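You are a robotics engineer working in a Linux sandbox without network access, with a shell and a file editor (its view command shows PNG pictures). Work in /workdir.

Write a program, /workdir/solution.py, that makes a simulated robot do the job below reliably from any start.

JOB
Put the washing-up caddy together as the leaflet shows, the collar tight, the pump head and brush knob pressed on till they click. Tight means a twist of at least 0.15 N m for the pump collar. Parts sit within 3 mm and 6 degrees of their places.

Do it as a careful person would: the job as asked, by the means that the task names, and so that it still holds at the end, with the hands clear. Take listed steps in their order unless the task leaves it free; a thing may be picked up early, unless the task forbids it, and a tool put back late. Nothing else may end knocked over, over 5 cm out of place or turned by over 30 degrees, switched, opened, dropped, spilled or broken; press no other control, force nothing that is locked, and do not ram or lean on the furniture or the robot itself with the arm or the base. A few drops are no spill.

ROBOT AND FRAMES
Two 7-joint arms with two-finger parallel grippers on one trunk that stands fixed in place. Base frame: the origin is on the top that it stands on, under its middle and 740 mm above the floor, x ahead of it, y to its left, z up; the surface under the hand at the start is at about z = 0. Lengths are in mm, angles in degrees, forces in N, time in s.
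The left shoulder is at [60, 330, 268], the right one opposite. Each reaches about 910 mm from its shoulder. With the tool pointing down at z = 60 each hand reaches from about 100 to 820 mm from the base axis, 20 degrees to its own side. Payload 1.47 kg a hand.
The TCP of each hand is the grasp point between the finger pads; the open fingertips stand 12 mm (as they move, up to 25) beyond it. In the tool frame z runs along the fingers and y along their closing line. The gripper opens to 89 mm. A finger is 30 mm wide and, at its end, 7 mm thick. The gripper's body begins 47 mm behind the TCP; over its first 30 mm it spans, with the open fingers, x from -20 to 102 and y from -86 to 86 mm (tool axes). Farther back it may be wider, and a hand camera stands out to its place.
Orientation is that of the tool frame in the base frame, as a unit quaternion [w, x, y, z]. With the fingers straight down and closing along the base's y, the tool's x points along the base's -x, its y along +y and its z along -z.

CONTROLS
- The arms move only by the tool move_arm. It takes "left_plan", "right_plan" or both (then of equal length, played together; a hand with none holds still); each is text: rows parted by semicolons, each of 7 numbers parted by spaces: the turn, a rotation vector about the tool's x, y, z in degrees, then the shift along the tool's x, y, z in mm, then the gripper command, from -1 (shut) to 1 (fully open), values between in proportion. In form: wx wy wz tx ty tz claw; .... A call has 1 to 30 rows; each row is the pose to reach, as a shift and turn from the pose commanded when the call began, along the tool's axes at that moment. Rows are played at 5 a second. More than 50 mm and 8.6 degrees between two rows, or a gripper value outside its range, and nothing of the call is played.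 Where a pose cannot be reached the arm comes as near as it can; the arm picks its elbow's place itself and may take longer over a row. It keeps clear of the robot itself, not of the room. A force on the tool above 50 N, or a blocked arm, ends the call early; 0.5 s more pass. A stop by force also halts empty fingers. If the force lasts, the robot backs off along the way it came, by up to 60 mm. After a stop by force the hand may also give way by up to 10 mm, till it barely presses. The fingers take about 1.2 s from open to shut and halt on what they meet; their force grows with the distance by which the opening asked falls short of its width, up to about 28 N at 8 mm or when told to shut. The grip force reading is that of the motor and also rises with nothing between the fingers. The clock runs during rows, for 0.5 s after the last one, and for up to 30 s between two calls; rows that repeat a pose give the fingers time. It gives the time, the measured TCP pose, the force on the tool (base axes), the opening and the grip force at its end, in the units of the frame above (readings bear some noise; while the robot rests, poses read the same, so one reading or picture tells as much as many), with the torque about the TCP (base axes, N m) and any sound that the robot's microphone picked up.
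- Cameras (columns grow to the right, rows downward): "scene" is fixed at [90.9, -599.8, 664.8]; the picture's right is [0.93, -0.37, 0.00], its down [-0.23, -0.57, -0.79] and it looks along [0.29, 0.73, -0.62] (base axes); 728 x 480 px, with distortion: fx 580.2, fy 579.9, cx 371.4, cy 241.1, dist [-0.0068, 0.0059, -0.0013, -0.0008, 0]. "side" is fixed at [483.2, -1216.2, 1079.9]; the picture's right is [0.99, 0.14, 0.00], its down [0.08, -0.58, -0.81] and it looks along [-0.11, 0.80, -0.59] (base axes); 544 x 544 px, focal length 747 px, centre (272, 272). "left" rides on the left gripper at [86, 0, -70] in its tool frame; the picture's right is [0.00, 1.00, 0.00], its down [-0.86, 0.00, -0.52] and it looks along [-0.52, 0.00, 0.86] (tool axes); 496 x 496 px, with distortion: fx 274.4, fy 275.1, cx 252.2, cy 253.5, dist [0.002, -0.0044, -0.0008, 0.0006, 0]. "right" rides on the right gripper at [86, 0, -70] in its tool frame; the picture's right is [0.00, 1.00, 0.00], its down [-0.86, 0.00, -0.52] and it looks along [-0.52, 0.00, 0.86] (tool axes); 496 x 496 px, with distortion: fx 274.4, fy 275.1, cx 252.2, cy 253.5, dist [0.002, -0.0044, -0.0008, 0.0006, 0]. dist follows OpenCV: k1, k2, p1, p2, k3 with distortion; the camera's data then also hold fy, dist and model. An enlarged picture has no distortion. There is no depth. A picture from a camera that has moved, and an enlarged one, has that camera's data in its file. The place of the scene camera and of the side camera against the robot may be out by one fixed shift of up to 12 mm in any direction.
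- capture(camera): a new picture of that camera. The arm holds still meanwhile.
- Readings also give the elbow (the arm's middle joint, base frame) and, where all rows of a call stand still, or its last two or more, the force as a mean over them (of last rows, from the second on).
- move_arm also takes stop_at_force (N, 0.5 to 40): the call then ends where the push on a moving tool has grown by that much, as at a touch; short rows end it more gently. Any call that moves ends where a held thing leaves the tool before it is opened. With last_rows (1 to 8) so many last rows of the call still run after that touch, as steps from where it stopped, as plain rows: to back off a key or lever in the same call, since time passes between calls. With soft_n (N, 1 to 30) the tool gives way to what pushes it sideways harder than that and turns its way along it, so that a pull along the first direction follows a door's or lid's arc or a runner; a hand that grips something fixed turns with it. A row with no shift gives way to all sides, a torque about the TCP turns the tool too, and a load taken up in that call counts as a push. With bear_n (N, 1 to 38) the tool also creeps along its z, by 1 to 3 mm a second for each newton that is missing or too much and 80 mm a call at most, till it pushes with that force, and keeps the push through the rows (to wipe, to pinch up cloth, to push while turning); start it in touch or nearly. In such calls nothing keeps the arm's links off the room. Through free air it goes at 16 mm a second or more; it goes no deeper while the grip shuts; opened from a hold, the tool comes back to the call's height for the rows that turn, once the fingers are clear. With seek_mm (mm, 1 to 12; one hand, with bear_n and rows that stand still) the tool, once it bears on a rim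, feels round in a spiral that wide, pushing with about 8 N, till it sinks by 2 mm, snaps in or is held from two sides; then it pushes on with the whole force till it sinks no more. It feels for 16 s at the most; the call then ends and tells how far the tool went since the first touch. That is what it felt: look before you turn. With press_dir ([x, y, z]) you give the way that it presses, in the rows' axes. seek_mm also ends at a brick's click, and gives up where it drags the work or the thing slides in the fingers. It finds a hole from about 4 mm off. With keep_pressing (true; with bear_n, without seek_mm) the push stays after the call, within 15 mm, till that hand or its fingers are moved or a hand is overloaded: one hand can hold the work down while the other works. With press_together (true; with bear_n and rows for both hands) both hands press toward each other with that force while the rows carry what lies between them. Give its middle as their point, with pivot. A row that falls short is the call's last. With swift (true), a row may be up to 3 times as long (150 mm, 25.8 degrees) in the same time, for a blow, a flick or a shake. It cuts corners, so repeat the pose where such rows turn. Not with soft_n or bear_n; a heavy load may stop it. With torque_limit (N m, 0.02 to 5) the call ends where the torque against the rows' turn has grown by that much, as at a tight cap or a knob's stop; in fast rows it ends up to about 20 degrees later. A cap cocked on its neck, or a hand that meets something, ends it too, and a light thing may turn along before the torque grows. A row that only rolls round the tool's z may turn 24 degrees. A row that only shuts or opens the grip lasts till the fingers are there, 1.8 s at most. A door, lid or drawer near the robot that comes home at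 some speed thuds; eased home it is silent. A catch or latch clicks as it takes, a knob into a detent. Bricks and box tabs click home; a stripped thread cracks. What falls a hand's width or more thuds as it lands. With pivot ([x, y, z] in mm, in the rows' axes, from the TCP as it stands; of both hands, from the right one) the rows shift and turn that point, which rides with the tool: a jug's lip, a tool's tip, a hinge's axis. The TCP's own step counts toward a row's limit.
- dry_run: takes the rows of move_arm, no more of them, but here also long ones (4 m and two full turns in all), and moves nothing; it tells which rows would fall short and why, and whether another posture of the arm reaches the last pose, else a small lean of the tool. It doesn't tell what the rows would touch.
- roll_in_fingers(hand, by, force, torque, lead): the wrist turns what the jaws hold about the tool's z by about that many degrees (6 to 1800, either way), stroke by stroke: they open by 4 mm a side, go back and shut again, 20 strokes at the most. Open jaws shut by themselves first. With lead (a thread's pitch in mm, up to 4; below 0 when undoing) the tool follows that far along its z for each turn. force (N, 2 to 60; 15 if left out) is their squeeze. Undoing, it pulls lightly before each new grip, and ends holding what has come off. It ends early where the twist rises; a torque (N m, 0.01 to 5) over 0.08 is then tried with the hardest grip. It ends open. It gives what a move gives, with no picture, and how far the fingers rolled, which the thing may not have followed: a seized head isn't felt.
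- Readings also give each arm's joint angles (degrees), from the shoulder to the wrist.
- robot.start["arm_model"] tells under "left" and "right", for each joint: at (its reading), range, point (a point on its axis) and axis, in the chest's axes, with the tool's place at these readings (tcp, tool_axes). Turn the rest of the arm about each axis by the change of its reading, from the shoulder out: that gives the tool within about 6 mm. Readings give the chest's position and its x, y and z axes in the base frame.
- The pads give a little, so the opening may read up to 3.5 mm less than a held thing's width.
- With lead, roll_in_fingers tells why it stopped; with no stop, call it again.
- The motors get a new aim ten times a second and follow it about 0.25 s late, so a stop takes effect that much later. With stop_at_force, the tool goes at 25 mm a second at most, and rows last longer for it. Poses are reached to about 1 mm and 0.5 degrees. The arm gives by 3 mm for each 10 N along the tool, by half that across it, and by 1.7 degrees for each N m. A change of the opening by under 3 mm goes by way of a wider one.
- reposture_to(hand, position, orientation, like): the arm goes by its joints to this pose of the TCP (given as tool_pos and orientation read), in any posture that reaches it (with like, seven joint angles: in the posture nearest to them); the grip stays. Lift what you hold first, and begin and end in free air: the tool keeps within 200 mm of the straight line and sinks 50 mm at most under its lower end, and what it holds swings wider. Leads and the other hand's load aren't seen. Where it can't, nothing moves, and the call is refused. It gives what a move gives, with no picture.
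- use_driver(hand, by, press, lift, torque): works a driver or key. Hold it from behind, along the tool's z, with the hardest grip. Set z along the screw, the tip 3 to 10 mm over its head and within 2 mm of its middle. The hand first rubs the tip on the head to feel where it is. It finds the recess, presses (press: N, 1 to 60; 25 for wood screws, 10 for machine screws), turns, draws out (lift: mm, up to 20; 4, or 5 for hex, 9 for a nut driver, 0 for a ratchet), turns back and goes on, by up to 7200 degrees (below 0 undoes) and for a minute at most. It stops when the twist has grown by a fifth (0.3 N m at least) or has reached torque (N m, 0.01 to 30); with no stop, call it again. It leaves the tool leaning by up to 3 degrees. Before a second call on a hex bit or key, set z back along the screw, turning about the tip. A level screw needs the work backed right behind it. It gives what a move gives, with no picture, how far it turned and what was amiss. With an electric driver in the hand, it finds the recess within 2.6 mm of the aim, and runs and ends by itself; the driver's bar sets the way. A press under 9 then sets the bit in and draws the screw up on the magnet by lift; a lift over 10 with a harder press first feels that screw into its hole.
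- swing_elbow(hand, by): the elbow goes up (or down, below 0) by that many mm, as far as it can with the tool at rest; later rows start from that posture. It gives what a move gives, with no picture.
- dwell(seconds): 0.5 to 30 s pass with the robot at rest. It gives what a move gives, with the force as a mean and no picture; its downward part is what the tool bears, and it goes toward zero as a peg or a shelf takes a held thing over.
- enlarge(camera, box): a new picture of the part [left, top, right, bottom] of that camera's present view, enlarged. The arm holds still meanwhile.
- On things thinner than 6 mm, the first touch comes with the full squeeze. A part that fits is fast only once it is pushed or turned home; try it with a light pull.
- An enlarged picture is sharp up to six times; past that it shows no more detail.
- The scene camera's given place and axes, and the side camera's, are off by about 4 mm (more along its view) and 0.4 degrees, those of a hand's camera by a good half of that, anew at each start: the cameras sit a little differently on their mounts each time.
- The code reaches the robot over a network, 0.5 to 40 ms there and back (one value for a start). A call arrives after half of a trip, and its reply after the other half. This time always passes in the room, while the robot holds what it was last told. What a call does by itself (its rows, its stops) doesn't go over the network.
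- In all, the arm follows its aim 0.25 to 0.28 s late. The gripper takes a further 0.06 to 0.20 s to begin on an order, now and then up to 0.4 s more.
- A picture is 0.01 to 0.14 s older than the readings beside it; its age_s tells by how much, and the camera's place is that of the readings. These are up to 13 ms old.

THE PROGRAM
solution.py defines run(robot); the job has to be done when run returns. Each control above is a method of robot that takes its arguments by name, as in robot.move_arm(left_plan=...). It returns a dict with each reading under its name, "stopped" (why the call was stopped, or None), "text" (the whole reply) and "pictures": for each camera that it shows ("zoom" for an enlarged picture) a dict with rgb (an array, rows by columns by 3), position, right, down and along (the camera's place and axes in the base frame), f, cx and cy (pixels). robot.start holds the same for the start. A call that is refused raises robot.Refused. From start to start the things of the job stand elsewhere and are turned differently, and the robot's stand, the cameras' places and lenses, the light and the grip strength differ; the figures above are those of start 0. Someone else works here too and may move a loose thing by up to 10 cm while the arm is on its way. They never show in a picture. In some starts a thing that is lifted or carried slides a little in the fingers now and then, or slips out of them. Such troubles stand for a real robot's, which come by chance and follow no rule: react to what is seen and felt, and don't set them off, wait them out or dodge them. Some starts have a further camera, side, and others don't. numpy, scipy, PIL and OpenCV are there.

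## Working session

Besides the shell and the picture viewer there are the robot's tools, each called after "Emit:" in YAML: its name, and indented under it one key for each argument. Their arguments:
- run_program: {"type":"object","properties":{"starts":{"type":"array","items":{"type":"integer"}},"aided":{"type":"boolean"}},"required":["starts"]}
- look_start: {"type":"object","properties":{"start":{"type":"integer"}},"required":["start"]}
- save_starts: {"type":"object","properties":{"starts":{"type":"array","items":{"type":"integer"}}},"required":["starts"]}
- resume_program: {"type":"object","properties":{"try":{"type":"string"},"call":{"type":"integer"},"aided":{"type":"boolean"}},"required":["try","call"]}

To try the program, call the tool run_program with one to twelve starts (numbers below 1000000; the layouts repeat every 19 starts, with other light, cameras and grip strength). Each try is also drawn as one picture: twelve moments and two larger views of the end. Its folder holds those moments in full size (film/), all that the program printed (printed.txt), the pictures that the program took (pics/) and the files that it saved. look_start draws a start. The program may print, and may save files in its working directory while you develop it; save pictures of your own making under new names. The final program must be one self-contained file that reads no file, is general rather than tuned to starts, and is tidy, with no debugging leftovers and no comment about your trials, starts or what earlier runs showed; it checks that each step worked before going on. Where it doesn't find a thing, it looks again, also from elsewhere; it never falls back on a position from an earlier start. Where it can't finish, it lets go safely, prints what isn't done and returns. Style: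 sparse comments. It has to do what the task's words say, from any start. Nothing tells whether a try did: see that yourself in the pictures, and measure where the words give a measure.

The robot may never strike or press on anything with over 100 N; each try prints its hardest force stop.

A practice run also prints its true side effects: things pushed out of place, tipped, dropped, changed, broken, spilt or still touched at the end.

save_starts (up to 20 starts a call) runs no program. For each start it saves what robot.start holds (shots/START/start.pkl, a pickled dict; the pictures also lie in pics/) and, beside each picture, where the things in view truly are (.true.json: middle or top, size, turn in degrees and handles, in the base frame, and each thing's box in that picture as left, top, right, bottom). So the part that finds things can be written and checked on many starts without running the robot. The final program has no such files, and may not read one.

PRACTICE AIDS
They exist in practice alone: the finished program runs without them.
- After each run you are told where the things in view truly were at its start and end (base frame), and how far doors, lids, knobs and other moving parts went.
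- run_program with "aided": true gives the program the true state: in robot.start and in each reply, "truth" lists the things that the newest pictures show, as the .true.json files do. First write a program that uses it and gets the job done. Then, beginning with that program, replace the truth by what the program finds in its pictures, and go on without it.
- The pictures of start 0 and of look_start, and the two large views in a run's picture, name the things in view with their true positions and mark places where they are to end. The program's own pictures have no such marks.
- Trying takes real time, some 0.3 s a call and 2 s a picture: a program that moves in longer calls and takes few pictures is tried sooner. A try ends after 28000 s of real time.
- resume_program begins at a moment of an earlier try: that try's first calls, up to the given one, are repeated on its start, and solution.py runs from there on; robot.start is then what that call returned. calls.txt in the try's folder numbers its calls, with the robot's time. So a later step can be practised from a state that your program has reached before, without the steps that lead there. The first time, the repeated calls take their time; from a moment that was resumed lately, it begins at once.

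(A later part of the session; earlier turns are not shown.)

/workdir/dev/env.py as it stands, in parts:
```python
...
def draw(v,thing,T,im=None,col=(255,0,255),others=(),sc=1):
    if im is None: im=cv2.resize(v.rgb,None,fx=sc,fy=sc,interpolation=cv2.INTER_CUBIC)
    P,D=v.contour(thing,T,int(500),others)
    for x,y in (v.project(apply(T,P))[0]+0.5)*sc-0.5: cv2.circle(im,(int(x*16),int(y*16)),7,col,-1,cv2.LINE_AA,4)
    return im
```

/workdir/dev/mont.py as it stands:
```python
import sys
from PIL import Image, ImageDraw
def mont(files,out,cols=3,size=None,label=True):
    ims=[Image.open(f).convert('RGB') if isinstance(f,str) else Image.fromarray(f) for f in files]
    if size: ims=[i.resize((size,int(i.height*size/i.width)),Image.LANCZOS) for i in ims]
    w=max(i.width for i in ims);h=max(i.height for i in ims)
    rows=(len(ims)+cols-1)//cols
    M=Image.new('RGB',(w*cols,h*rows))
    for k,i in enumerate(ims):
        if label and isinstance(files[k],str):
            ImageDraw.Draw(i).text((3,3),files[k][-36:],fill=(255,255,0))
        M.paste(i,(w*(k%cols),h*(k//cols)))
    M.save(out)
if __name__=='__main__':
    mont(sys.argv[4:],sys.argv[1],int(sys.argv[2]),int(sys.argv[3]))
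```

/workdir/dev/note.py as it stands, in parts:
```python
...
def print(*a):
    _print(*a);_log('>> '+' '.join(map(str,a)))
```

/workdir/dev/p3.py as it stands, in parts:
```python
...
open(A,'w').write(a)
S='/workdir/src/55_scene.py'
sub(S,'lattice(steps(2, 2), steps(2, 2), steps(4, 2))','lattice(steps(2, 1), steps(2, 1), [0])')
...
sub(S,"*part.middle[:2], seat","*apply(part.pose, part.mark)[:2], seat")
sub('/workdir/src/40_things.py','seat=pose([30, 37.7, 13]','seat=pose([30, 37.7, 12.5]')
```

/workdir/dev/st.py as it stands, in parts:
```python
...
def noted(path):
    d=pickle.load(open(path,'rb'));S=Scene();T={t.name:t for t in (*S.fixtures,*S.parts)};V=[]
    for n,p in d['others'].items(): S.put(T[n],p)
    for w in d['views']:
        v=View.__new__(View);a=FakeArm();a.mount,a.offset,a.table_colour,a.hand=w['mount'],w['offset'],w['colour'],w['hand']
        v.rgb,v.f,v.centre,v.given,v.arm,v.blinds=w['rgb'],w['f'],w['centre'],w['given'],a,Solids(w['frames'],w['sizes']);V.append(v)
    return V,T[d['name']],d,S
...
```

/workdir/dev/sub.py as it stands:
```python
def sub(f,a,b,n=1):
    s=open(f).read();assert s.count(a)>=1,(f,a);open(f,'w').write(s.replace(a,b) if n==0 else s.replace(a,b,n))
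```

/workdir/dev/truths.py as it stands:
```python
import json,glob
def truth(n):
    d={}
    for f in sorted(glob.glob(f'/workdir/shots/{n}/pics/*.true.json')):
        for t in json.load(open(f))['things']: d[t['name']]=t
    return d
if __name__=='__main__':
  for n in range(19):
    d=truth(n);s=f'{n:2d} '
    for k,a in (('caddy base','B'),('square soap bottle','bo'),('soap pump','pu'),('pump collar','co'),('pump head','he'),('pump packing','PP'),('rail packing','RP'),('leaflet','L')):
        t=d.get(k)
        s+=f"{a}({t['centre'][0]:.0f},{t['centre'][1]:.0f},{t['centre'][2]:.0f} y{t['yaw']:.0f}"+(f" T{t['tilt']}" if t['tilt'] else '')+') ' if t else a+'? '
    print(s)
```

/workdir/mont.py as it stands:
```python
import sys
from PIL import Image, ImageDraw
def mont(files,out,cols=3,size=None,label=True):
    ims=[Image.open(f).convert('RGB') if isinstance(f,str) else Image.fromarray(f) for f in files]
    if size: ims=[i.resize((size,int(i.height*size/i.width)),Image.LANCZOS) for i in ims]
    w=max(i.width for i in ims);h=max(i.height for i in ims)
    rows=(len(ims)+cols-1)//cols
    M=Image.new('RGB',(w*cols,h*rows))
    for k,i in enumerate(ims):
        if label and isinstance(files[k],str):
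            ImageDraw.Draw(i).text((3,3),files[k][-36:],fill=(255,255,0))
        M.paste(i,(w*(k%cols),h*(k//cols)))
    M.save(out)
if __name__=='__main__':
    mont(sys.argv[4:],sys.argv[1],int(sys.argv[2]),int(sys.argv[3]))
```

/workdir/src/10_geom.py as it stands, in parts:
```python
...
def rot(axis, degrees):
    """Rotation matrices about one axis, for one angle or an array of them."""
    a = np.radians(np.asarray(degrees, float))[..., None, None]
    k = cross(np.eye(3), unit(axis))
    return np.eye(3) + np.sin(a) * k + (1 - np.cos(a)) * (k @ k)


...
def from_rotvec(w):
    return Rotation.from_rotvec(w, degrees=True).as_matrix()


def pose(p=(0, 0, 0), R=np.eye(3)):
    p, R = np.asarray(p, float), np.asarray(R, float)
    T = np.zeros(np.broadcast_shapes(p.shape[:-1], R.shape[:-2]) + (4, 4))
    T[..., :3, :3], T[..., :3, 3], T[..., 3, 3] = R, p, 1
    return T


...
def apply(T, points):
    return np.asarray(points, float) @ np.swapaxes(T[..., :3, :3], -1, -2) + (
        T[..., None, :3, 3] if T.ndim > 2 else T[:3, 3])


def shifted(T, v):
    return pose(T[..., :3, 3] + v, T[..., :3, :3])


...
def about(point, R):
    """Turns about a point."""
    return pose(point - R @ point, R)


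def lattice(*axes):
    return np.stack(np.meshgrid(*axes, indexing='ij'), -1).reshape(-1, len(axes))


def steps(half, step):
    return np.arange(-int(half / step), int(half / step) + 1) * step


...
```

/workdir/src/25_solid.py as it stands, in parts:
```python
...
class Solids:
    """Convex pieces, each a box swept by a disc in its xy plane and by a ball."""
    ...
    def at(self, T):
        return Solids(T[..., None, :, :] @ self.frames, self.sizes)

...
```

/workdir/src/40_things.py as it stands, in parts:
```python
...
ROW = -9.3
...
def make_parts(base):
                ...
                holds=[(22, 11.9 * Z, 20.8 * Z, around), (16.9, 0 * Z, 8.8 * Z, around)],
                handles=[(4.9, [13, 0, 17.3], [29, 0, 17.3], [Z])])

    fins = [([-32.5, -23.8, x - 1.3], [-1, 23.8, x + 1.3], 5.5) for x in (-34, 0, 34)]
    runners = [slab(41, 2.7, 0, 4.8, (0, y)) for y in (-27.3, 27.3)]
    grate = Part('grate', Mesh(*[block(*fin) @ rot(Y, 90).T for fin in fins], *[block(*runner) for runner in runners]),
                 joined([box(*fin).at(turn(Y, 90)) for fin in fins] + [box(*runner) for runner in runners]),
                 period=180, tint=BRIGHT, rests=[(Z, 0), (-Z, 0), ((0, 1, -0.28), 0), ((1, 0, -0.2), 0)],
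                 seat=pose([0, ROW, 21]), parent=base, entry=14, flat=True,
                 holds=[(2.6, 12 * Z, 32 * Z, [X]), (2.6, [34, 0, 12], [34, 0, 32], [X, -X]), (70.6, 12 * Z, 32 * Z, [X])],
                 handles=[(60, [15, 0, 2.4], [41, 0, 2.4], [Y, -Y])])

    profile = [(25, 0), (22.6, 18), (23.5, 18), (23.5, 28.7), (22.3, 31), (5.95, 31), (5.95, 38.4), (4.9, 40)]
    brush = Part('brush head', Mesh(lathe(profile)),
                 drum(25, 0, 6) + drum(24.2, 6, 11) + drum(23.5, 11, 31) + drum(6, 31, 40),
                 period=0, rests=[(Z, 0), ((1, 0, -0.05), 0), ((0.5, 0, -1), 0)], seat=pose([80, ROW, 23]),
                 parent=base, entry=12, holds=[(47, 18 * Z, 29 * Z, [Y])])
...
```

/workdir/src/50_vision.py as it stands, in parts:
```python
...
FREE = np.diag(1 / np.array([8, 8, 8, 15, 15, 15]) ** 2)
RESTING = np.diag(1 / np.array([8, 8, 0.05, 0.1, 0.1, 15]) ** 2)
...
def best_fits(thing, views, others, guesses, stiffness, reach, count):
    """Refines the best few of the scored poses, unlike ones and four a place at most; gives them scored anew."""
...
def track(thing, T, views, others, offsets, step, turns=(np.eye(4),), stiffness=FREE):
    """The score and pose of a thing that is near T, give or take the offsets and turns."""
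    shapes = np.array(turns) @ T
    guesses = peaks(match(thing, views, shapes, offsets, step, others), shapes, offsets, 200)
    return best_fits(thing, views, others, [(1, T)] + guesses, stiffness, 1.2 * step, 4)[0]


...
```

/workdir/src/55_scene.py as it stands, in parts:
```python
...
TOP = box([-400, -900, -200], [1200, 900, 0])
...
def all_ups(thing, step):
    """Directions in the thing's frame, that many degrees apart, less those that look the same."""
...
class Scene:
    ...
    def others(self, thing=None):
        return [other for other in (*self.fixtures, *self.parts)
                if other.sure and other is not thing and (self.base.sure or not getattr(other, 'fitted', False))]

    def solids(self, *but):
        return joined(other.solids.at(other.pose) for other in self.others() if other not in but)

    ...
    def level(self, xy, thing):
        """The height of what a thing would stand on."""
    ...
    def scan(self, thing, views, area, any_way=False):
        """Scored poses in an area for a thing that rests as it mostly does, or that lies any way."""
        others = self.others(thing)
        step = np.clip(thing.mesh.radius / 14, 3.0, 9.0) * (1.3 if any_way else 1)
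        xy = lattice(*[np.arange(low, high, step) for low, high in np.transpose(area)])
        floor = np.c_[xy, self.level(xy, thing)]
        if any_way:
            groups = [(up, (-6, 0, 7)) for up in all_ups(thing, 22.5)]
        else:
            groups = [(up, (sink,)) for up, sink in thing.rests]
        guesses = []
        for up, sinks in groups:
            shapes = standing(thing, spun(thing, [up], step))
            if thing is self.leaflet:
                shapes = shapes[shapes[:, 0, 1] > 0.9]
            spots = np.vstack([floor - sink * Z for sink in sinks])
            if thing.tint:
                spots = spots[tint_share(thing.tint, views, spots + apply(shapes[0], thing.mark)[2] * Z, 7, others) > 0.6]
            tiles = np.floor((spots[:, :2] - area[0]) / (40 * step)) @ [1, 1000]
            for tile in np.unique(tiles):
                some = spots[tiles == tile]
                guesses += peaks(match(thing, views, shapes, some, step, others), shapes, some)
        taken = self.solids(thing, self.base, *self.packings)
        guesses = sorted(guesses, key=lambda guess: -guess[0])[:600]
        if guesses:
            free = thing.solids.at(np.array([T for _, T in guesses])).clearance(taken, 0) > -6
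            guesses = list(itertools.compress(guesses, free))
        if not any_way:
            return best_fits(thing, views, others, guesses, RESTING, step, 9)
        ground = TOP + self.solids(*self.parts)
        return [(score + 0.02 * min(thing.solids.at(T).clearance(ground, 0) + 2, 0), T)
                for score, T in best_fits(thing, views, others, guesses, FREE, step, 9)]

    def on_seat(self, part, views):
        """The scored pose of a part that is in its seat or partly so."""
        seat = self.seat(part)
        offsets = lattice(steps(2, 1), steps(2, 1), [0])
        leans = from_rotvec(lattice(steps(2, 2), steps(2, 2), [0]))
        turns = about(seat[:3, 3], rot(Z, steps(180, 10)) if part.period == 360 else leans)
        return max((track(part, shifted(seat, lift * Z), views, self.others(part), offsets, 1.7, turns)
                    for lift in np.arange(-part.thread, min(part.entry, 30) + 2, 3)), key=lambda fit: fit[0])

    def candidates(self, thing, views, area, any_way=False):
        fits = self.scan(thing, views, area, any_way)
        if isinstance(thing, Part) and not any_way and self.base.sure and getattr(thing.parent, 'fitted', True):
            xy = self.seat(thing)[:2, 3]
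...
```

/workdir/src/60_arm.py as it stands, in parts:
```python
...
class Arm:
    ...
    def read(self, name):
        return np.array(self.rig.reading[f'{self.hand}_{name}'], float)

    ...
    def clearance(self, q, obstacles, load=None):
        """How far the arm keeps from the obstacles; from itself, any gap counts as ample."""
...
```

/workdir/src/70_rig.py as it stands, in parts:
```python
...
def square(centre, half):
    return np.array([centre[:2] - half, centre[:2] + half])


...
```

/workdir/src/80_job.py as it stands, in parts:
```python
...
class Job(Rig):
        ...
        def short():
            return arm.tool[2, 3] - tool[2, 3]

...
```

```bash
cd /workdir && cat src/80_job.py; cat dev/st.py dev/sub.py
```

```text
# ---------------------------------------------------------------- the job

TIGHT = 0.25
PECKS = np.vstack([np.zeros((2, 3)), rot(Z, np.arange(6) * 137) @ X * np.linspace(0.7, 1.5, 6)[:, None]])


class Job(Rig):
    def planner(self, part):
        return Planner(self, part, self.scene.seat(part) @ part.twins)

    @staticmethod
    def come_near(reach):
        """Brings a hand to the start of its straight way in."""
        arm = reach.arm
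        arm.other.park()
        if not arm.part:
            arm.grip(reach.opening)
        if not arm.travel(reach.posture, reach.before):
            arm.shun(reach.posture)
            raise Trouble(f'the {arm.hand} arm finds no way to its work')

    def close_on(self, reach, T):
        """Brings the open fingers round the part, which is at T, and shuts them."""
        arm, tool = reach.arm, T @ reach.grasp.tool
        try:
            arm.go(backed(tool, 32), 12)
            arm.feel_to(tool, 4)
        except Trouble:
            arm.shun(reach.posture)
            raise
        arm.grip(0)
        if abs(arm.width - reach.grasp.width) > min(4, reach.grasp.width / 2):
            arm.grip(reach.opening)
            raise Trouble('the fingers did not close on the part')

    def take(self, part, reach):
        """Takes hold of a part that lies still, after a last look at it."""
        arm, planned = reach.arm, part.pose
        self.come_near(reach)
        view = arm.picture(part.middle, 2 * part.mesh.radius + 30)
        score, T = track(part, planned, [view], self.scene.others(part), lattice(steps(5, 1.25), steps(5, 1.25), [0]), 1.25,
                         about(part.middle, rot(Z, steps(6, 3))), RESTING)
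        note('take', part, score, T, views=[view])
        part.sure = False
        if score < SEEN:
            raise Trouble(f'the {part.name} is not where it was')
        part.pose = part.nearest_twin(T, planned)
        off, turned = gap(part.pose @ reach.grasp.tool, planned @ reach.grasp.tool)
        if off > 3 + min(self.setbacks, 3) or turned > 5:
            part.sure = True
            raise Trouble(f'the {part.name} lies differently')
        self.close_on(reach, part.pose)

    def pick(self, part):
        planner = self.planner(part)
        reach = planner.first()
        if not reach:
            part.sure = False
            raise Trouble(f'there is no way to grasp the {part.name}')
        note('pick', part, reach.grasp.cost, reach.before, reach=reach)
        self.take(part, reach)
        arm = reach.arm
        arm.hold(part, reach.grasp)
        arm.go(way_out(arm.load(), shifted(arm.aim, 40 * Z), planner.things + planner.cloths), 6)

    def measure_grasp(self, arm, views):
        """Finds how the part sits in the fingers now."""
        part, tool, others = arm.part, arm.tool, self.scene.others()
        expected, pads = tool @ arm.grasp, apply(tool, (tip_reach(arm.width) - 8) * Z)
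        stiffness = FREE.copy()
        stiffness[3:, 3:] += 400 * part.flat * (np.eye(3) - np.outer(tool[:3, 1], tool[:3, 1]))
        spins = steps(20 * (part.period == 360), 5)
        for slide, step, swings, rolls in ((3, 1.0, steps(6, 3), [0]), (16, 2.0, steps(42, 6), steps(20 * (not part.flat), 10))):
            turns = about(pads, (rot(tool[:3, 1], swings)[:, None] @ rot(tool[:3, 2], rolls)).reshape(-1, 3, 3))
            if step < 2:
                turns = (turns[:, None] @ expected @ turn(Z, spins) @ inv(expected)).reshape(-1, 4, 4)
            offsets = lattice(steps(slide, step), steps(2, step), steps(slide, step)) @ tool[:3, :3].T
            score, T = track(part, expected, views, others, offsets, step, turns, stiffness)
            if score > PLAIN:
                break
        note('in hand', part, score, T, views=views, was=expected)
        if score > SEEN:
            arm.grasp = inv(tool) @ part.nearest_twin(T, expected)
        return score > SEEN

    def hand_over(self, giver):
        part, taker = giver.part, giver.other
        taker.park()
        posture, reach = self.planner(part).meeting(giver, giver.held)
        if not reach or not giver.travel(posture):
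            return False
        note('hand over', part, reach.grasp.cost, reach.before, reach=reach)
        planned = giver.grasp
        self.come_near(reach)
        middle = apply(giver.tool @ planned, part.mesh.middle)
        if not self.measure_grasp(giver, [arm.picture(middle, 2 * part.mesh.radius + 40) for arm in self.arms]):
            return False
        off, turned = gap(planned @ reach.grasp.tool, giver.grasp @ reach.grasp.tool)
        if off > 3 or turned > 4:
            raise Trouble(f'the {part.name} has shifted in the fingers')
        self.close_on(reach, giver.tool @ giver.grasp)
        giver.let_go(min(giver.held_width + 14, 89))
        taker.hold(part, reach.grasp)
        giver.go(backed(giver.aim, 60), 8)
        return True

    def put_down(self, arm):
        """Lays what the hand holds on a free spot of the table."""
        part, load = arm.part, arm.load()
        spots = lattice(np.arange(180, 500, 30), steps(480, 30), [0])
        spots = spots[drum(part.mesh.radius + 30, 1, 100).at(pose(spots)).clearance(self.scene.solids() + self.scene.cloths) > 0]
        spots = spots[np.argsort(length(spots - [300, 200 * arm.side, 0]))[:6]]
        down = rot(Z, np.arange(0, 360, 45)) @ DOWN
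        depth = max(tip_reach(arm.width), apply(arm.grasp, part.mesh.vertices)[:, 2].max())
        goals = pose(spots[:, None] + (depth + 5) * Z, down).reshape(-1, 4, 4) @ arm.grasp
        reach = Planner(self, part, goals).placing(arm, arm.held)
        if not reach:
            raise Trouble(f'there is no room to put the {part.name} down')
        self.come_near(reach)
        arm.press(shifted(reach.grasp.tool, -12 * Z), 5, 4)
        arm.let_go(min(arm.held_width + 20, 89))
        arm.go(backed(arm.aim, STANDOFF), 10)

    def watch(self, arm, part, lift):
        """Pictures from both hands of a part that is that far over its seat, and of what is under it."""
        middle = apply(self.scene.seat(part), (part.entry + lift) / 2 * Z)
        size = max(2 * part.mesh.radius + 40, part.entry + lift + 50, 110 * (part.parent is self.scene.base))
        return [each.picture(middle + 0.3 * part.mesh.middle[2] * Z, size) for each in (arm, arm.other)]

    def aim(self, arm):
        """Measures the part in the hand and what it goes into; gives the tool's pose with the part in its seat."""
        part, scene = arm.part, self.scene
        parent, views = part.parent, self.watch(arm, part, part.entry + HOVER)
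        part.pose, part.sure = arm.tool @ arm.grasp, True
        score, T = track(parent, parent.pose, views, scene.others(parent), lattice(steps(4, 1), steps(4, 1), [0]), 1.0,
                         stiffness=RESTING + np.diag([0, 0, 0, 0, 0, 60]))
        part.sure = False
        note('parent', parent, score, T, views=views, was=parent.pose)
        self.doubts = 0 if score > SEEN else self.doubts + 1
        if self.doubts:
            if self.doubts % 2 or parent is scene.base:
                scene.base.sure = False
            else:
                self.verify(parent)
            raise Trouble(f'the {parent.name} is not where it was')
        scene.put(parent, parent.nearest_twin(T, parent.pose))
        if self.measure_grasp(arm, views):
            return part.nearest_twin(scene.seat(part), arm.tool @ arm.grasp) @ inv(arm.grasp)
        return None

    @staticmethod
    def insert(arm, tool):
        """Lowers the held part into its seat and pushes it home. Tells whether it went in."""
        part = arm.part

        def short():
            return arm.tool[2, 3] - tool[2, 3]

        arm.feel_to(shifted(tool, (part.entry + 5) * Z), 4)
        for count, spot in enumerate(shifted(tool, PECKS)):
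            if count:
                arm.move(shifted(spot, (short() + 1) * Z), 2)
            arm.press(shifted(spot, -4 * Z), 2, 4)
            note('lowered', part, short(), arm.tool, was=tool)
            stuck = not part.fast if part.clicks else 1 < short() < part.snug - 2
            if stuck and part.push:
                arm.push(short(), part.push)
                note('pushed', part, short(), arm.tool, was=tool)
            if part.fast or short() < part.snug / 2:
                return True
        return False

    def oversee(self, arm, tool):
        """Brings the free hand's camera to where it sees the held part over its seat."""
        part, helper, seat = arm.part, arm.other, self.scene.seat(arm.part)
        points = np.vstack([outer_points(part, shifted(seat, lift * Z)) for lift in (part.entry, part.entry + HOVER)])
        points = points[points[:, 2] < seat[2, 3] + part.entry + HOVER + 25]
        work = (tool, backed(tool, STANDOFF), shifted(arm.tool, 60 * Z))
        spare = joined(arm.body(arm.chain.follow(arm.joints, T)) for T in work).grown(8)
        helper.grip(89)
        if not self.look(helper, points, [part.parent], [apply(arm.tool, CAMERA[:3, 3])], elevation=33, spare=spare):
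            helper.park()

    def place(self, arm, reach):
        part, tool = arm.part, reach.grasp.tool
        self.come_near(reach)
        for attempt in range(3):
            arm.feel_to(shifted(tool, (part.entry + HOVER) * Z), 6)
            if attempt == 0:
                self.oversee(arm, tool)
            planned, tool = tool, self.aim(arm)
            if tool is None:
                self.withdraw(arm)
                return self.put_down(arm)
            if np.greater(gap(tool, planned), (4, 4)).any():
                return self.withdraw(arm)
            if self.insert(arm, tool):
                arm.let_go(reach.opening)
                arm.go(backed(arm.aim, STANDOFF), 8)
                self.verify(part, self.watch(arm, part, 0))
                return self.verify(part) if self.need(part) == self.pick else None
        raise Trouble(f'the {part.name} does not go in')

    def verify(self, part, views=None):
        """Notes how a part lies in its seat."""
        part.fitted = part.sure = False
        size = 2 * part.mesh.radius + 40
        views = views or self.inspect(outer_points(part, part.pose), size, [part], elevation=40, distance=max(200, size))
        score, T = self.scene.on_seat(part, views)
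        note('verify', part, score, T, views=views, was=self.scene.seat(part))
        if score < SEEN:
            raise Trouble(f'the {part.name} is not in its seat')
        self.scene.put(part, T)

    def take_from_above(self, part):
        """Grips a seated part about its axis, to turn it."""
        upright = next(grasp for grasp in grasps(part) if grasp.tool[2, 2] < -0.999 and length(grasp.tool[:2, 3]) < 0.1
                       and grasp.tool[2, 3] - tip_reach(grasp.width) > 2.5)
        part.pose = pose(part.pose[:3, 3], rot(Z, heading(part.pose[:3, 0])))
        reach = min(self.planner(part).picks(upright, self.arms), key=lambda reach: reach.cost, default=None)
        if not reach:
            raise Trouble(f'neither hand reaches the {part.name}')
        self.take(part, reach)
        return reach.arm

    def leave(self, arm, part):
        arm.grip(part.holds[0][0] + 20)
        arm.go(backed(arm.aim, STANDOFF), 10)
        self.verify(part)

    def tighten(self, collar):
        arm = self.take_from_above(collar)
        start = arm.tool[2, 3]
        for _ in range(3):
            reply = arm.call(None, 'roll_in_fingers', hand=arm.hand, by=720, force=15, torque=TIGHT, lead=3)
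            note('rolled', collar, start - arm.tool[2, 3], arm.tool, text=reply['stopped'])
            if reply['stopped']:
                break
        collar.pose = shifted(collar.pose, (arm.tool[2, 3] - start) * Z)
        collar.fast = 'torque' in str(reply['stopped'])
        self.leave(arm, collar)

    def press_home(self, part):
        """Turns a part that is on its stem the right way, and presses it down."""
        arm = self.take_from_above(part)
        _, over, _, askew = self.misfit(part)
        if abs(askew) > 2:
            change = about(part.pose[:3, 3], rot(Z, np.clip(-askew, -60, 60)))
            arm.move(change @ arm.aim, 6, torque_limit=0.3)
            note('turned', part, askew, arm.tool, text=str(self.reading['stopped']) + str(arm.read('torque')))
        if over > 1 or not part.fast:
            arm.push(over, 30)
            note('pushed', part, over, arm.tool)
        part.fast = True
        self.leave(arm, part)

    def withdraw(self, arm):
        obstacles = self.obstacles(arm)
        if arm.load().at(arm.tool).clearance(obstacles) < MARGIN:
            ways = (Z,) if arm.part else (-arm.tool[:3, 2], Z)
            arm.move(way_out(arm.load(), arm.tool, obstacles, ways), 8)

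    def misfit(self, part):
        """How far a part is beside and over its place, how far it leans, and how far it is turned."""
        seat = self.scene.seat(part)
        T = part.nearest_twin(part.pose, seat)
        off = inv(seat) @ T
        return length(off[:2, 3]), off[2, 3] + part.thread, angle(off[:3, 2], Z), heading(off[:3, 0])

    def carry(self, arm):
        reach = arm.firm and self.planner(arm.part).placing(arm, arm.held)
        if reach:
            self.place(arm, reach)
        elif not self.hand_over(arm):
            self.withdraw(arm.other)
            self.put_down(arm)

    def need(self, part):
        """The step that a part needs next if no hand holds it."""
        beside, over, lean, askew = self.misfit(part)
        on = beside < 7 and lean < 6 and over < 2.4 + part.thread + part.clicks * part.entry
        if on and part.thread and not (part.fast and over < 2.4):
            return self.tighten
        if on and part.clicks and not (part.fast and over < 1.8 and abs(askew) < 4):
            return self.press_home
        return self.scene.fit if on and abs(askew) < 5 else self.pick

    def advance(self):
        """Does the next thing that brings the first unfitted part toward its seat."""
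        scene = self.scene
        part = next(part for part in scene.parts if not part.fitted)
        holder = next((arm for arm in self.arms if arm.part), None)
        held = holder and holder.part
        missing = [thing for thing in (scene.base, *scene.parts) if not thing.sure and thing is not held]
        if missing:
            self.locate(missing[0])
        elif part is held:
            self.carry(holder)
        elif held and self.need(part) != scene.fit:
            self.put_down(holder)
        else:
            self.need(part)(part)

    def persist(self, action, done, tries):
        self.setbacks = 0
        for _ in range(tries):
            if done():
                return True
            try:
                action()
            except (Trouble, self.robot.Refused) as trouble:
                print(f'Trying again: {trouble}')
                self.setbacks += 1
                self.recover()
        return done()

    def recover(self):
        for arm in sorted(2 * self.arms, key=lambda arm: arm.part is not None):
            try:
                self.withdraw(arm)
            except (Trouble, self.robot.Refused) as trouble:
                print(f'While drawing back: {trouble}')

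    def fit(self, part):
        return self.persist(self.advance, lambda: part.fitted, 24)

    def assemble(self):
        """Fits the parts in their order, and sees at the end that those pressed on have stayed on."""
        parts = self.scene.parts
        if self.persist(self.take_stock, lambda: parts[-1].sure, 3) and all(map(self.fit, parts)):
            for part in parts:
                if part.clicks:
                    self.persist(lambda: self.verify(part), lambda: False, 1)
                    self.fit(part)

    def finish(self):
        self.recover()
        for thing in (*self.scene.fixtures, *self.scene.parts):
            thing.sure = thing.pose is not None and all(arm.part is not thing for arm in self.arms)
        for arm in self.arms:
            self.persist(lambda: self.put_down(arm), lambda: not arm.part, 2)
        for arm in self.arms:
            self.persist(arm.park, lambda: arm.parked, 2)


def run(robot):
    job = Job(robot)
    try:
        job.assemble()
    except (Lost, Trouble, robot.Refused) as reason:
        print(f'Stopping: {reason}')
    job.finish()
    missing = [part.name for part in job.scene.parts if not part.fitted]
    print(f'Not done: {", ".join(missing)}' if missing else 'The caddy is put together.')
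# offline access to saved states: job=state('runs/.../s123.pkl'); views,d=noted('runs/.../n12.pkl')
exec(open('/workdir/dev/env.py').read())
for f in sorted(glob.glob('/workdir/src/[6-9]*.py')): exec(compile(open(f).read(),f,'exec'))
exec(open('/workdir/dev/note.py').read().split('_init,_call,')[0])
def note(*a,**k): pass
def state(path):
    st=pickle.load(open(path,'rb'))
    class R: start=st['start']
    job=Job(R);_load(job,st);return job
def setq(job,a,q):
    T=a.chain.forward(q);job.reading=dict(job.reading);job.reading[a.hand+'_joint angles']=q;job.reading[a.hand+'_tool_pos']=T[:3,3];job.reading[a.hand+'_orientation']=np.roll(Rotation.from_matrix(T[:3,:3]).as_quat(),1)
def noted(path):
    d=pickle.load(open(path,'rb'));S=Scene();T={t.name:t for t in (*S.fixtures,*S.parts)};V=[]
    for n,p in d['others'].items(): S.put(T[n],p)
    for w in d['views']:
        v=View.__new__(View);a=FakeArm();a.mount,a.offset,a.table_colour,a.hand=w['mount'],w['offset'],w['colour'],w['hand']
        v.rgb,v.f,v.centre,v.given,v.arm,v.blinds=w['rgb'],w['f'],w['centre'],w['given'],a,Solids(w['frames'],w['sizes']);V.append(v)
    return V,T[d['name']],d,S
def show(r): return f'{r.arm.hand[0]} w{r.grasp.width} o{r.opening:.0f} g{r.grasp.cost:.0f} c{r.cost:.0f} z{r.before[:3,2]} q{r.posture.round()}' if r else None
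if __name__=='__main__' and len(sys.argv)>2 and sys.argv[0].endswith('st.py'):
    run_=(glob.glob(f'/workdir/runs/{sys.argv[1]}')+glob.glob(f'/workdir/runs/{sys.argv[1]}*'))[0];ims=[]
    for k in sys.argv[2:]:
        V,th,d,S=noted(f'{run_}/n{k}.pkl')
        ims+=[draw(v,th,d['T'],others=S.others(th)) if d['T'] is not None else v.rgb for v in V]
    mont(ims,'/workdir/v/n.png',min(4,len(ims)),400 if len(ims)>2 else None)
def sub(f,a,b,n=1):
    s=open(f).read();assert s.count(a)>=1,(f,a);open(f,'w').write(s.replace(a,b) if n==0 else s.replace(a,b,n))
dev/note.py also writes trace.txt and s<calls>.pkl states; ./build.sh runs/X/sK.pkl + resume_program(call=K) resumes; dev/st.py: state(), noted(); 'python dev/st.py 018 15 16' draws notes to v/n.png
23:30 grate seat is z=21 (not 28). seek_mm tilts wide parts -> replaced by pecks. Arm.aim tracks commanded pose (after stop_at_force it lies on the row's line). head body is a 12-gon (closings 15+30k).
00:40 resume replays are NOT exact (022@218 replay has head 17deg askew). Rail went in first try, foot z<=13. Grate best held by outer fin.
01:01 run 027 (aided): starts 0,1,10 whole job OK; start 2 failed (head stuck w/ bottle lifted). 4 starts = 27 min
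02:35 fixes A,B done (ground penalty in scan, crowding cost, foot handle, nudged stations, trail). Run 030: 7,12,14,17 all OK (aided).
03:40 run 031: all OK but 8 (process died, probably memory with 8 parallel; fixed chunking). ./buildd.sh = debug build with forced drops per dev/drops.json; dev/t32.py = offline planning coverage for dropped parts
```

```bash
cd /workdir && cat dev/env.py && grep -n "rail" runs/032_start40/notes.txt | tail -30
```

```text
import sys,json,glob,pickle,time,os
sys.path.insert(0,'/workdir')
for f in sorted(glob.glob('/workdir/src/[1-5]*.py')): exec(compile(open(f).read(),f,'exec'))
from mont import mont
exec(open('/workdir/dev/truths.py').read().split("if __name__")[0])
np.set_printoptions(precision=2,suppress=True,linewidth=170)
NAMES={'base':'caddy base','leaflet':'leaflet','pump packing':'pump packing','rail packing':'rail packing','bottle':'square soap bottle','pump':'soap pump','collar':'pump collar','pump head':'pump head','grate':'sponge grate','brush head':'brush head','knob':'brush knob','rail':'cloth rail'}
class FakeArm:
    def __init__(s): s.mount=np.eye(4);s.offset=np.eye(4);s.table_colour=None
def survey(n):
    LOG,start=pickle.load(open(f'/workdir/runs/016_start{n}/log.pkl','rb'))
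    arms={h:FakeArm() for h in HANDS}
    V=[View(l['pic'],arms[l['hand']],joined((drum(64,0,14)+drum(50,0,300)).at(pose([60,y,0])) for y in(330,-330))) for l in LOG]
    for h,a in arms.items(): a.table_colour=np.median(np.concatenate([v.colours()[::8,::8].reshape(-1,3) for v in V if v.arm is a]),0)
    return V
def draw(v,thing,T,im=None,col=(255,0,255),others=(),sc=1):
    if im is None: im=cv2.resize(v.rgb,None,fx=sc,fy=sc,interpolation=cv2.INTER_CUBIC)
    P,D=v.contour(thing,T,int(500),others)
    for x,y in (v.project(apply(T,P))[0]+0.5)*sc-0.5: cv2.circle(im,(int(x*16),int(y*16)),7,col,-1,cv2.LINE_AA,4)
    return im
112:#100 c546 2167s search rail 0.51 [428.7 111.6  60.4] z[ -6 100   4] x-178
113:#101 c554 2206s confirm rail 0.22 [426.3 122.6  64.9] z[ 9 96 25] x176
114:#102 c554 2206s search rail 0.36 [435.1 -61.3  92.2] z[  8  93 -36] x-176
115:#103 c562 2235s confirm rail 0.30 [419.1  43.1  66.2] z[   1 -100   -1] x1
116:#104 c567 2248s search rail 0.38 [403.8 -44.2   3. ] z[   5 -100    0] x54
117:#105 c572 2265s confirm rail 0.25 [404.1 -46.1   3. ] z[   4 -100    0] x18
118:#106 c572 2265s search rail 0.30 [405.7 -86.4   3. ] z[ -4 100   0] x-12
119:#107 c577 2287s confirm rail 0.33 [400.3  35.2   3. ] z[   5 -100    0] x9
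120:#108 c577 2292s search rail 0.58 [ 366.2 -199.1   36.6] z[53 85 -2] x153
121:#109 c582 2322s confirm rail 0.33 [ 336.5 -125.1    3. ] z[ 85 -53   0] x-113
122:#110 c582 2322s search rail 0.53 [514.4 -38.3 117.9] z[-36 -11 -93] x-177
123:#111 c587 2345s confirm rail 0.27 [496.9 -42.4 134.2] z[-18 -28 -94] x12
124:#112 c629 2432s search rail 0.33 [347.  -14.8  38. ] z[ -4 100   0] x148
125:#113 c637 2467s confirm rail 0.18 [260.6  41.6  14. ] z[100   5   0] x95
126:#114 c637 2467s search rail 0.32 [ 364.7 -514.1    3. ] z[38 92  0] x-78
127:#115 c645 2507s confirm rail 0.15 [ 349.5 -505.8    3. ] z[32 95  0] x5
128:#116 c645 2669s search rail 0.50 [415.3 151.2 123.8] z[ 36  -3 -93] x3
129:#117 c652 2722s confirm rail 0.18 [420.9 131.1 -20. ] z[  0   0 100] x3
130:#118 c652 2722s search rail 0.49 [415.5 117.2 124.2] z[ 37  -3 -93] x3
131:#119 c656 2749s confirm rail 0.13 [446.5  40.6  50.1] z[-23  90  38] x-177
132:#120 c681 2820s search rail 0.33 [278.9 -30.7 -20. ] z[  0   0 100] x-1
133:#121 c686 2855s confirm rail 0.10 [284.5 -43.2  15. ] z[  0   0 100] x164
134:#122 c686 2855s search rail 0.33 [ 373.5 -509.5    3. ] z[27 96  0] x43
135:#123 c691 2888s confirm rail 0.18 [ 373.6 -513.4    3. ] z[32 95  0] x-86
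136:#124 c691 3053s search rail 0.52 [426.8 109.6  64.7] z[ -7 100   5] x-178
137:#125 c698 3121s confirm rail 0.17 [413.8 156.3  -6. ] z[  0   0 100] x3
138:#126 c698 3121s search rail 0.45 [276.3 -50.7 133.2] z[ -3  68 -73] x-177
139:#127 c707 3164s confirm rail 0.15 [286.1 -25.6  15. ] z[  0   0 100] x-5
140:>> Stopping: the rail is not to be found
141:>> Not done: rail
```

```bash
cd /workdir && python dev/st.py 032_start40 81 83 109 && grep -h "no way to grasp" runs/03*/notes.txt | sort | uniq -c; grep -B6 "no way to grasp" runs/03*/notes.txt | cut -c1-170 | head -60
```

```text
      2 >> Trying again: there is no way to grasp the pump head
      2 >> Trying again: there is no way to grasp the rail
runs/031_start9/notes.txt-   c146 reposture_to stopped (left hand): the held thing left the tool; the commanded pose is now the measured one []
runs/031_start9/notes.txt->> Trying again: the pump head slipped out of the fingers
runs/031_start9/notes.txt-#37 c151 794s search pump head 0.33 [328.1  69.   58. ] z[   0    0 -100] x-37
runs/031_start9/notes.txt-#38 c156 815s confirm pump head 0.16 [310.2  65.8  46. ] z[63 77  0] x-39
runs/031_start9/notes.txt-#39 c156 815s search pump head 0.32 [285.1  60.5  46. ] z[ 72 -70   0] x46
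runs/031_start9/notes.txt-#40 c163 845s confirm pump head 0.41 [293.1  35.   46. ] z[-77  64   0] x50
runs/031_start9/notes.txt:>> Trying again: there is no way to grasp the pump head
--
runs/031_start9/notes.txt-#43 c178 912s search pump head 0.26 [305.9  65.6  40.9] z[63 77  9] x-39
runs/031_start9/notes.txt-#44 c186 944s confirm pump head 0.27 [297.5  77.   43.4] z[ 76 -64  11] x-129
runs/031_start9/notes.txt-#45 c186 944s search pump head 0.25 [268.2  48.3  62.2] z[ 74 -67  -6] x-135
runs/031_start9/notes.txt-#46 c191 958s confirm pump head 0.35 [278.7  55.7  46. ] z[ 72 -70   0] x46
runs/031_start9/notes.txt-#47 c233 1038s search pump head 0.55 [403.4 248.4  25. ] z[-39 -92   0] x157
runs/031_start9/notes.txt-#48 c240 1073s confirm pump head 0.57 [403.9 247.8  22.4] z[-40 -89  21] x159
runs/031_start9/notes.txt:>> Trying again: there is no way to grasp the pump head
--
runs/032_start43/notes.txt-#133 c721 2616s pick rail 0.00 [ 425.5 -256.8  214.4] z[   0    0 -100] x-91 right w6 tilt0 c14
runs/032_start43/notes.txt-#134 c730 2639s take rail 0.67 [ 425.2 -257.9    4. ] z[  0   0 100] x-1
runs/032_start43/notes.txt-FORCED DROP rail at [ 426.4 -257.5  221.4]
runs/032_start43/notes.txt->> Trying again: the rail slipped out of the fingers
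runs/032_start43/notes.txt-#135 c742 2664s search rail 0.69 [ 418.7 -258.3   27. ] z[-100    2    0] x98
runs/032_start43/notes.txt-#136 c747 2684s confirm rail 0.71 [ 419.9 -256.9   25.2] z[-100    2    0] x-124
runs/032_start43/notes.txt:>> Trying again: there is no way to grasp the rail
runs/032_start43/notes.txt-#137 c751 2717s search rail 0.77 [ 418.3 -257.8   27. ] z[-100    5    0] x-119
runs/032_start43/notes.txt-#138 c755 2737s confirm rail 0.70 [ 420.7 -256.3   25.1] z[-100    1    0] x-102
runs/032_start43/notes.txt:>> Trying again: there is no way to grasp the rail
```

View /workdir/v/n.png

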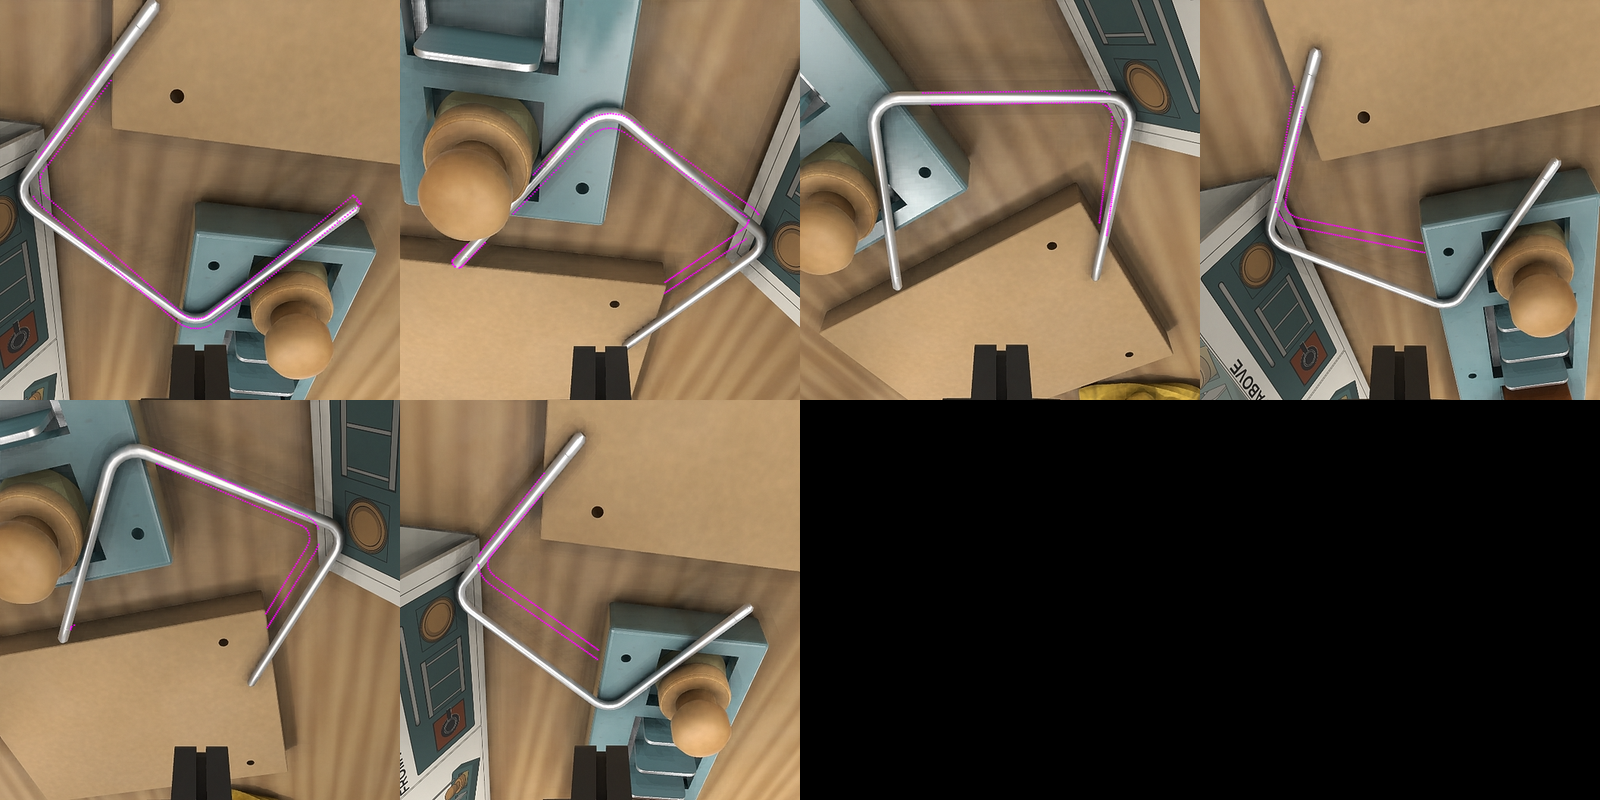

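```bash
cd /workdir && cp -r src dev/src_0415 && python - <<'E'
exec(open('dev/sub.py').read())
sub('src/40_things.py',"seat=pose([0, ROW, 21]), parent=base, entry=14, flat=True,","seat=pose([0, ROW, 21]), parent=base, entry=14, snug=8, flat=True,")
sub('src/80_job.py',"(short() + 1) * Z), 2)","(short() + (1 if part.clicks else 3)) * Z), 2)")
sub('src/55_scene.py',"""        floor = np.c_[xy, self.level(xy, thing)]
        if any_way:
            groups = [(up, (-6, 0, 7)) for up in all_ups(thing, 22.5)]
        else:
""","""        floor = np.c_[xy, self.level(xy, thing)]
        if any_way:
            groups = [(up, (-6, 0, 7)) for up in all_ups(thing, 22.5)]
            beside = rot(Z, np.arange(0, 360, 45)) @ X * 0.7 * thing.mesh.radius
            floor = np.unique(np.vstack([floor] + [np.c_[xy, self.level(xy + off[:2], thing)] for off in beside]), axis=0)
        else:
""")
sub('src/55_scene.py',"""        if not any_way:
            return best_fits(thing, views, others, guesses, RESTING, step, 9)
        ground = TOP + self.solids(*self.parts)
        return [(score + 0.02 * min(thing.solids.at(T).clearance(ground, 0) + 2, 0), T)
                for score, T in best_fits(thing, views, others, guesses, FREE, step, 9)]
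""","""        if not any_way:
            return best_fits(thing, views, others, guesses, RESTING, step, 9)
        return [self.grounded(thing, *fit) for fit in best_fits(thing, views, others, guesses, FREE, step, 9)]

    def grounded(self, thing, score, T):
        \"\"\"A fit lifted out of what the thing lies on; one that is deep in it loses score.\"\"\"
        corners = Solids(pose(apply(T, thing.mesh.vertices[::3])), np.zeros((len(thing.mesh.vertices[::3]), 5)))
        depth = -corners.clearance(TOP + self.solids(*self.parts), 0)
        return score - 0.02 * max(depth - 2, 0), shifted(T, min(depth, 2.5) * Z)

    def polish(self, thing, T, views):
        \"\"\"The scored pose near T of a thing that may lie any way.\"\"\"
        for step in thing.mesh.radius / np.array([16, 40]):
            swings = from_rotvec(lattice(*3 * [steps(2, 1)]) * np.degrees(1.3 * step / thing.mesh.radius))
            score, T = track(thing, T, views, self.others(thing), lattice(*3 * [steps(4, 1)]) * step, max(step, 1),
                             about(apply(T, thing.mesh.middle), swings))
        return self.grounded(thing, score, T)
""")
E
cat > dev/t33.py <<'E'
exec(open('/workdir/dev/st.py').read())
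ims=[]
for k,g in ((81,None),(83,82),(109,108)):
    V,th,d,S=noted(f'/workdir/runs/032_start40/n{k}.pkl')
    print(k,d['score'],d['T'][:3,3])
    line=[l for l in open('/workdir/runs/032_start40/notes.txt') if l.startswith(f'#{k-1} ')][0];print(line.strip())
    area=square(np.array([398,-144.]),16)
    t=time.time();fits=sorted(S.scan(th,V,area,True),key=lambda f:-f[0]);print(time.time()-t,[(round(s,2),apply(T,th.mesh.middle).round()) for s,T in fits[:3]])
    t=time.time();s,T=S.polish(th,fits[0][1],V);print(time.time()-t,s,apply(T,th.mesh.middle))
    t=time.time();s2,T2=S.polish(th,d['T'],V);print(time.time()-t,s2,apply(T2,th.mesh.middle))
    ims+=[draw(v,th,T,others=S.others(th)) for v in V]
mont(ims,'/workdir/v/n.png',4,400)
E
python dev/t33.py
```

```text
81 0.25511691482551363 [ 363.6 -195.9   20.4]
#80 c417 1448s search rail 0.42 [ 349.6 -177.3    3. ] z[60 80  0] x-109
8.708042860031128 [(np.float64(0.63), array([ 398., -144.,   30.])), (np.float64(0.57), array([ 395., -142.,   32.])), (np.float64(0.47), array([ 398., -143.,   39.]))]
1.520728588104248 0.725160010155596 [ 398.  -144.    32.7]
1.5450453758239746 0.7589750583572318 [ 398.1 -144.    33.4]
83 0.39641616488975495 [ 340.2 -132.7   -3. ]
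#82 c423 1485s search rail 0.50 [ 366.  -195.2   26.7] z[50 86 -3] x155
8.89428424835205 [(np.float64(0.77), array([ 398., -144.,   34.])), (np.float64(0.55), array([ 400., -144.,   44.])), (np.float64(0.55), array([ 394., -142.,   32.]))]
1.7722787857055664 0.771425011326202 [ 398.  -144.    33.5]
1.5567615032196045 0.5921230496521779 [ 399.6 -151.7   23.4]
109 0.3251538896263883 [ 336.5 -125.1    3. ]
#108 c577 2292s search rail 0.58 [ 366.2 -199.1   36.6] z[53 85 -2] x153
10.348363399505615 [(np.float64(0.71), array([ 398., -143.,   31.])), (np.float64(0.58), array([ 395., -143.,   32.])), (np.float64(0.49), array([ 399., -143.,   45.]))]
1.8694725036621094 0.7887131592239116 [ 397.9 -143.9   33.5]
1.5896306037902832 0.5869567410634964 [ 397.7 -151.2   25.3]
```

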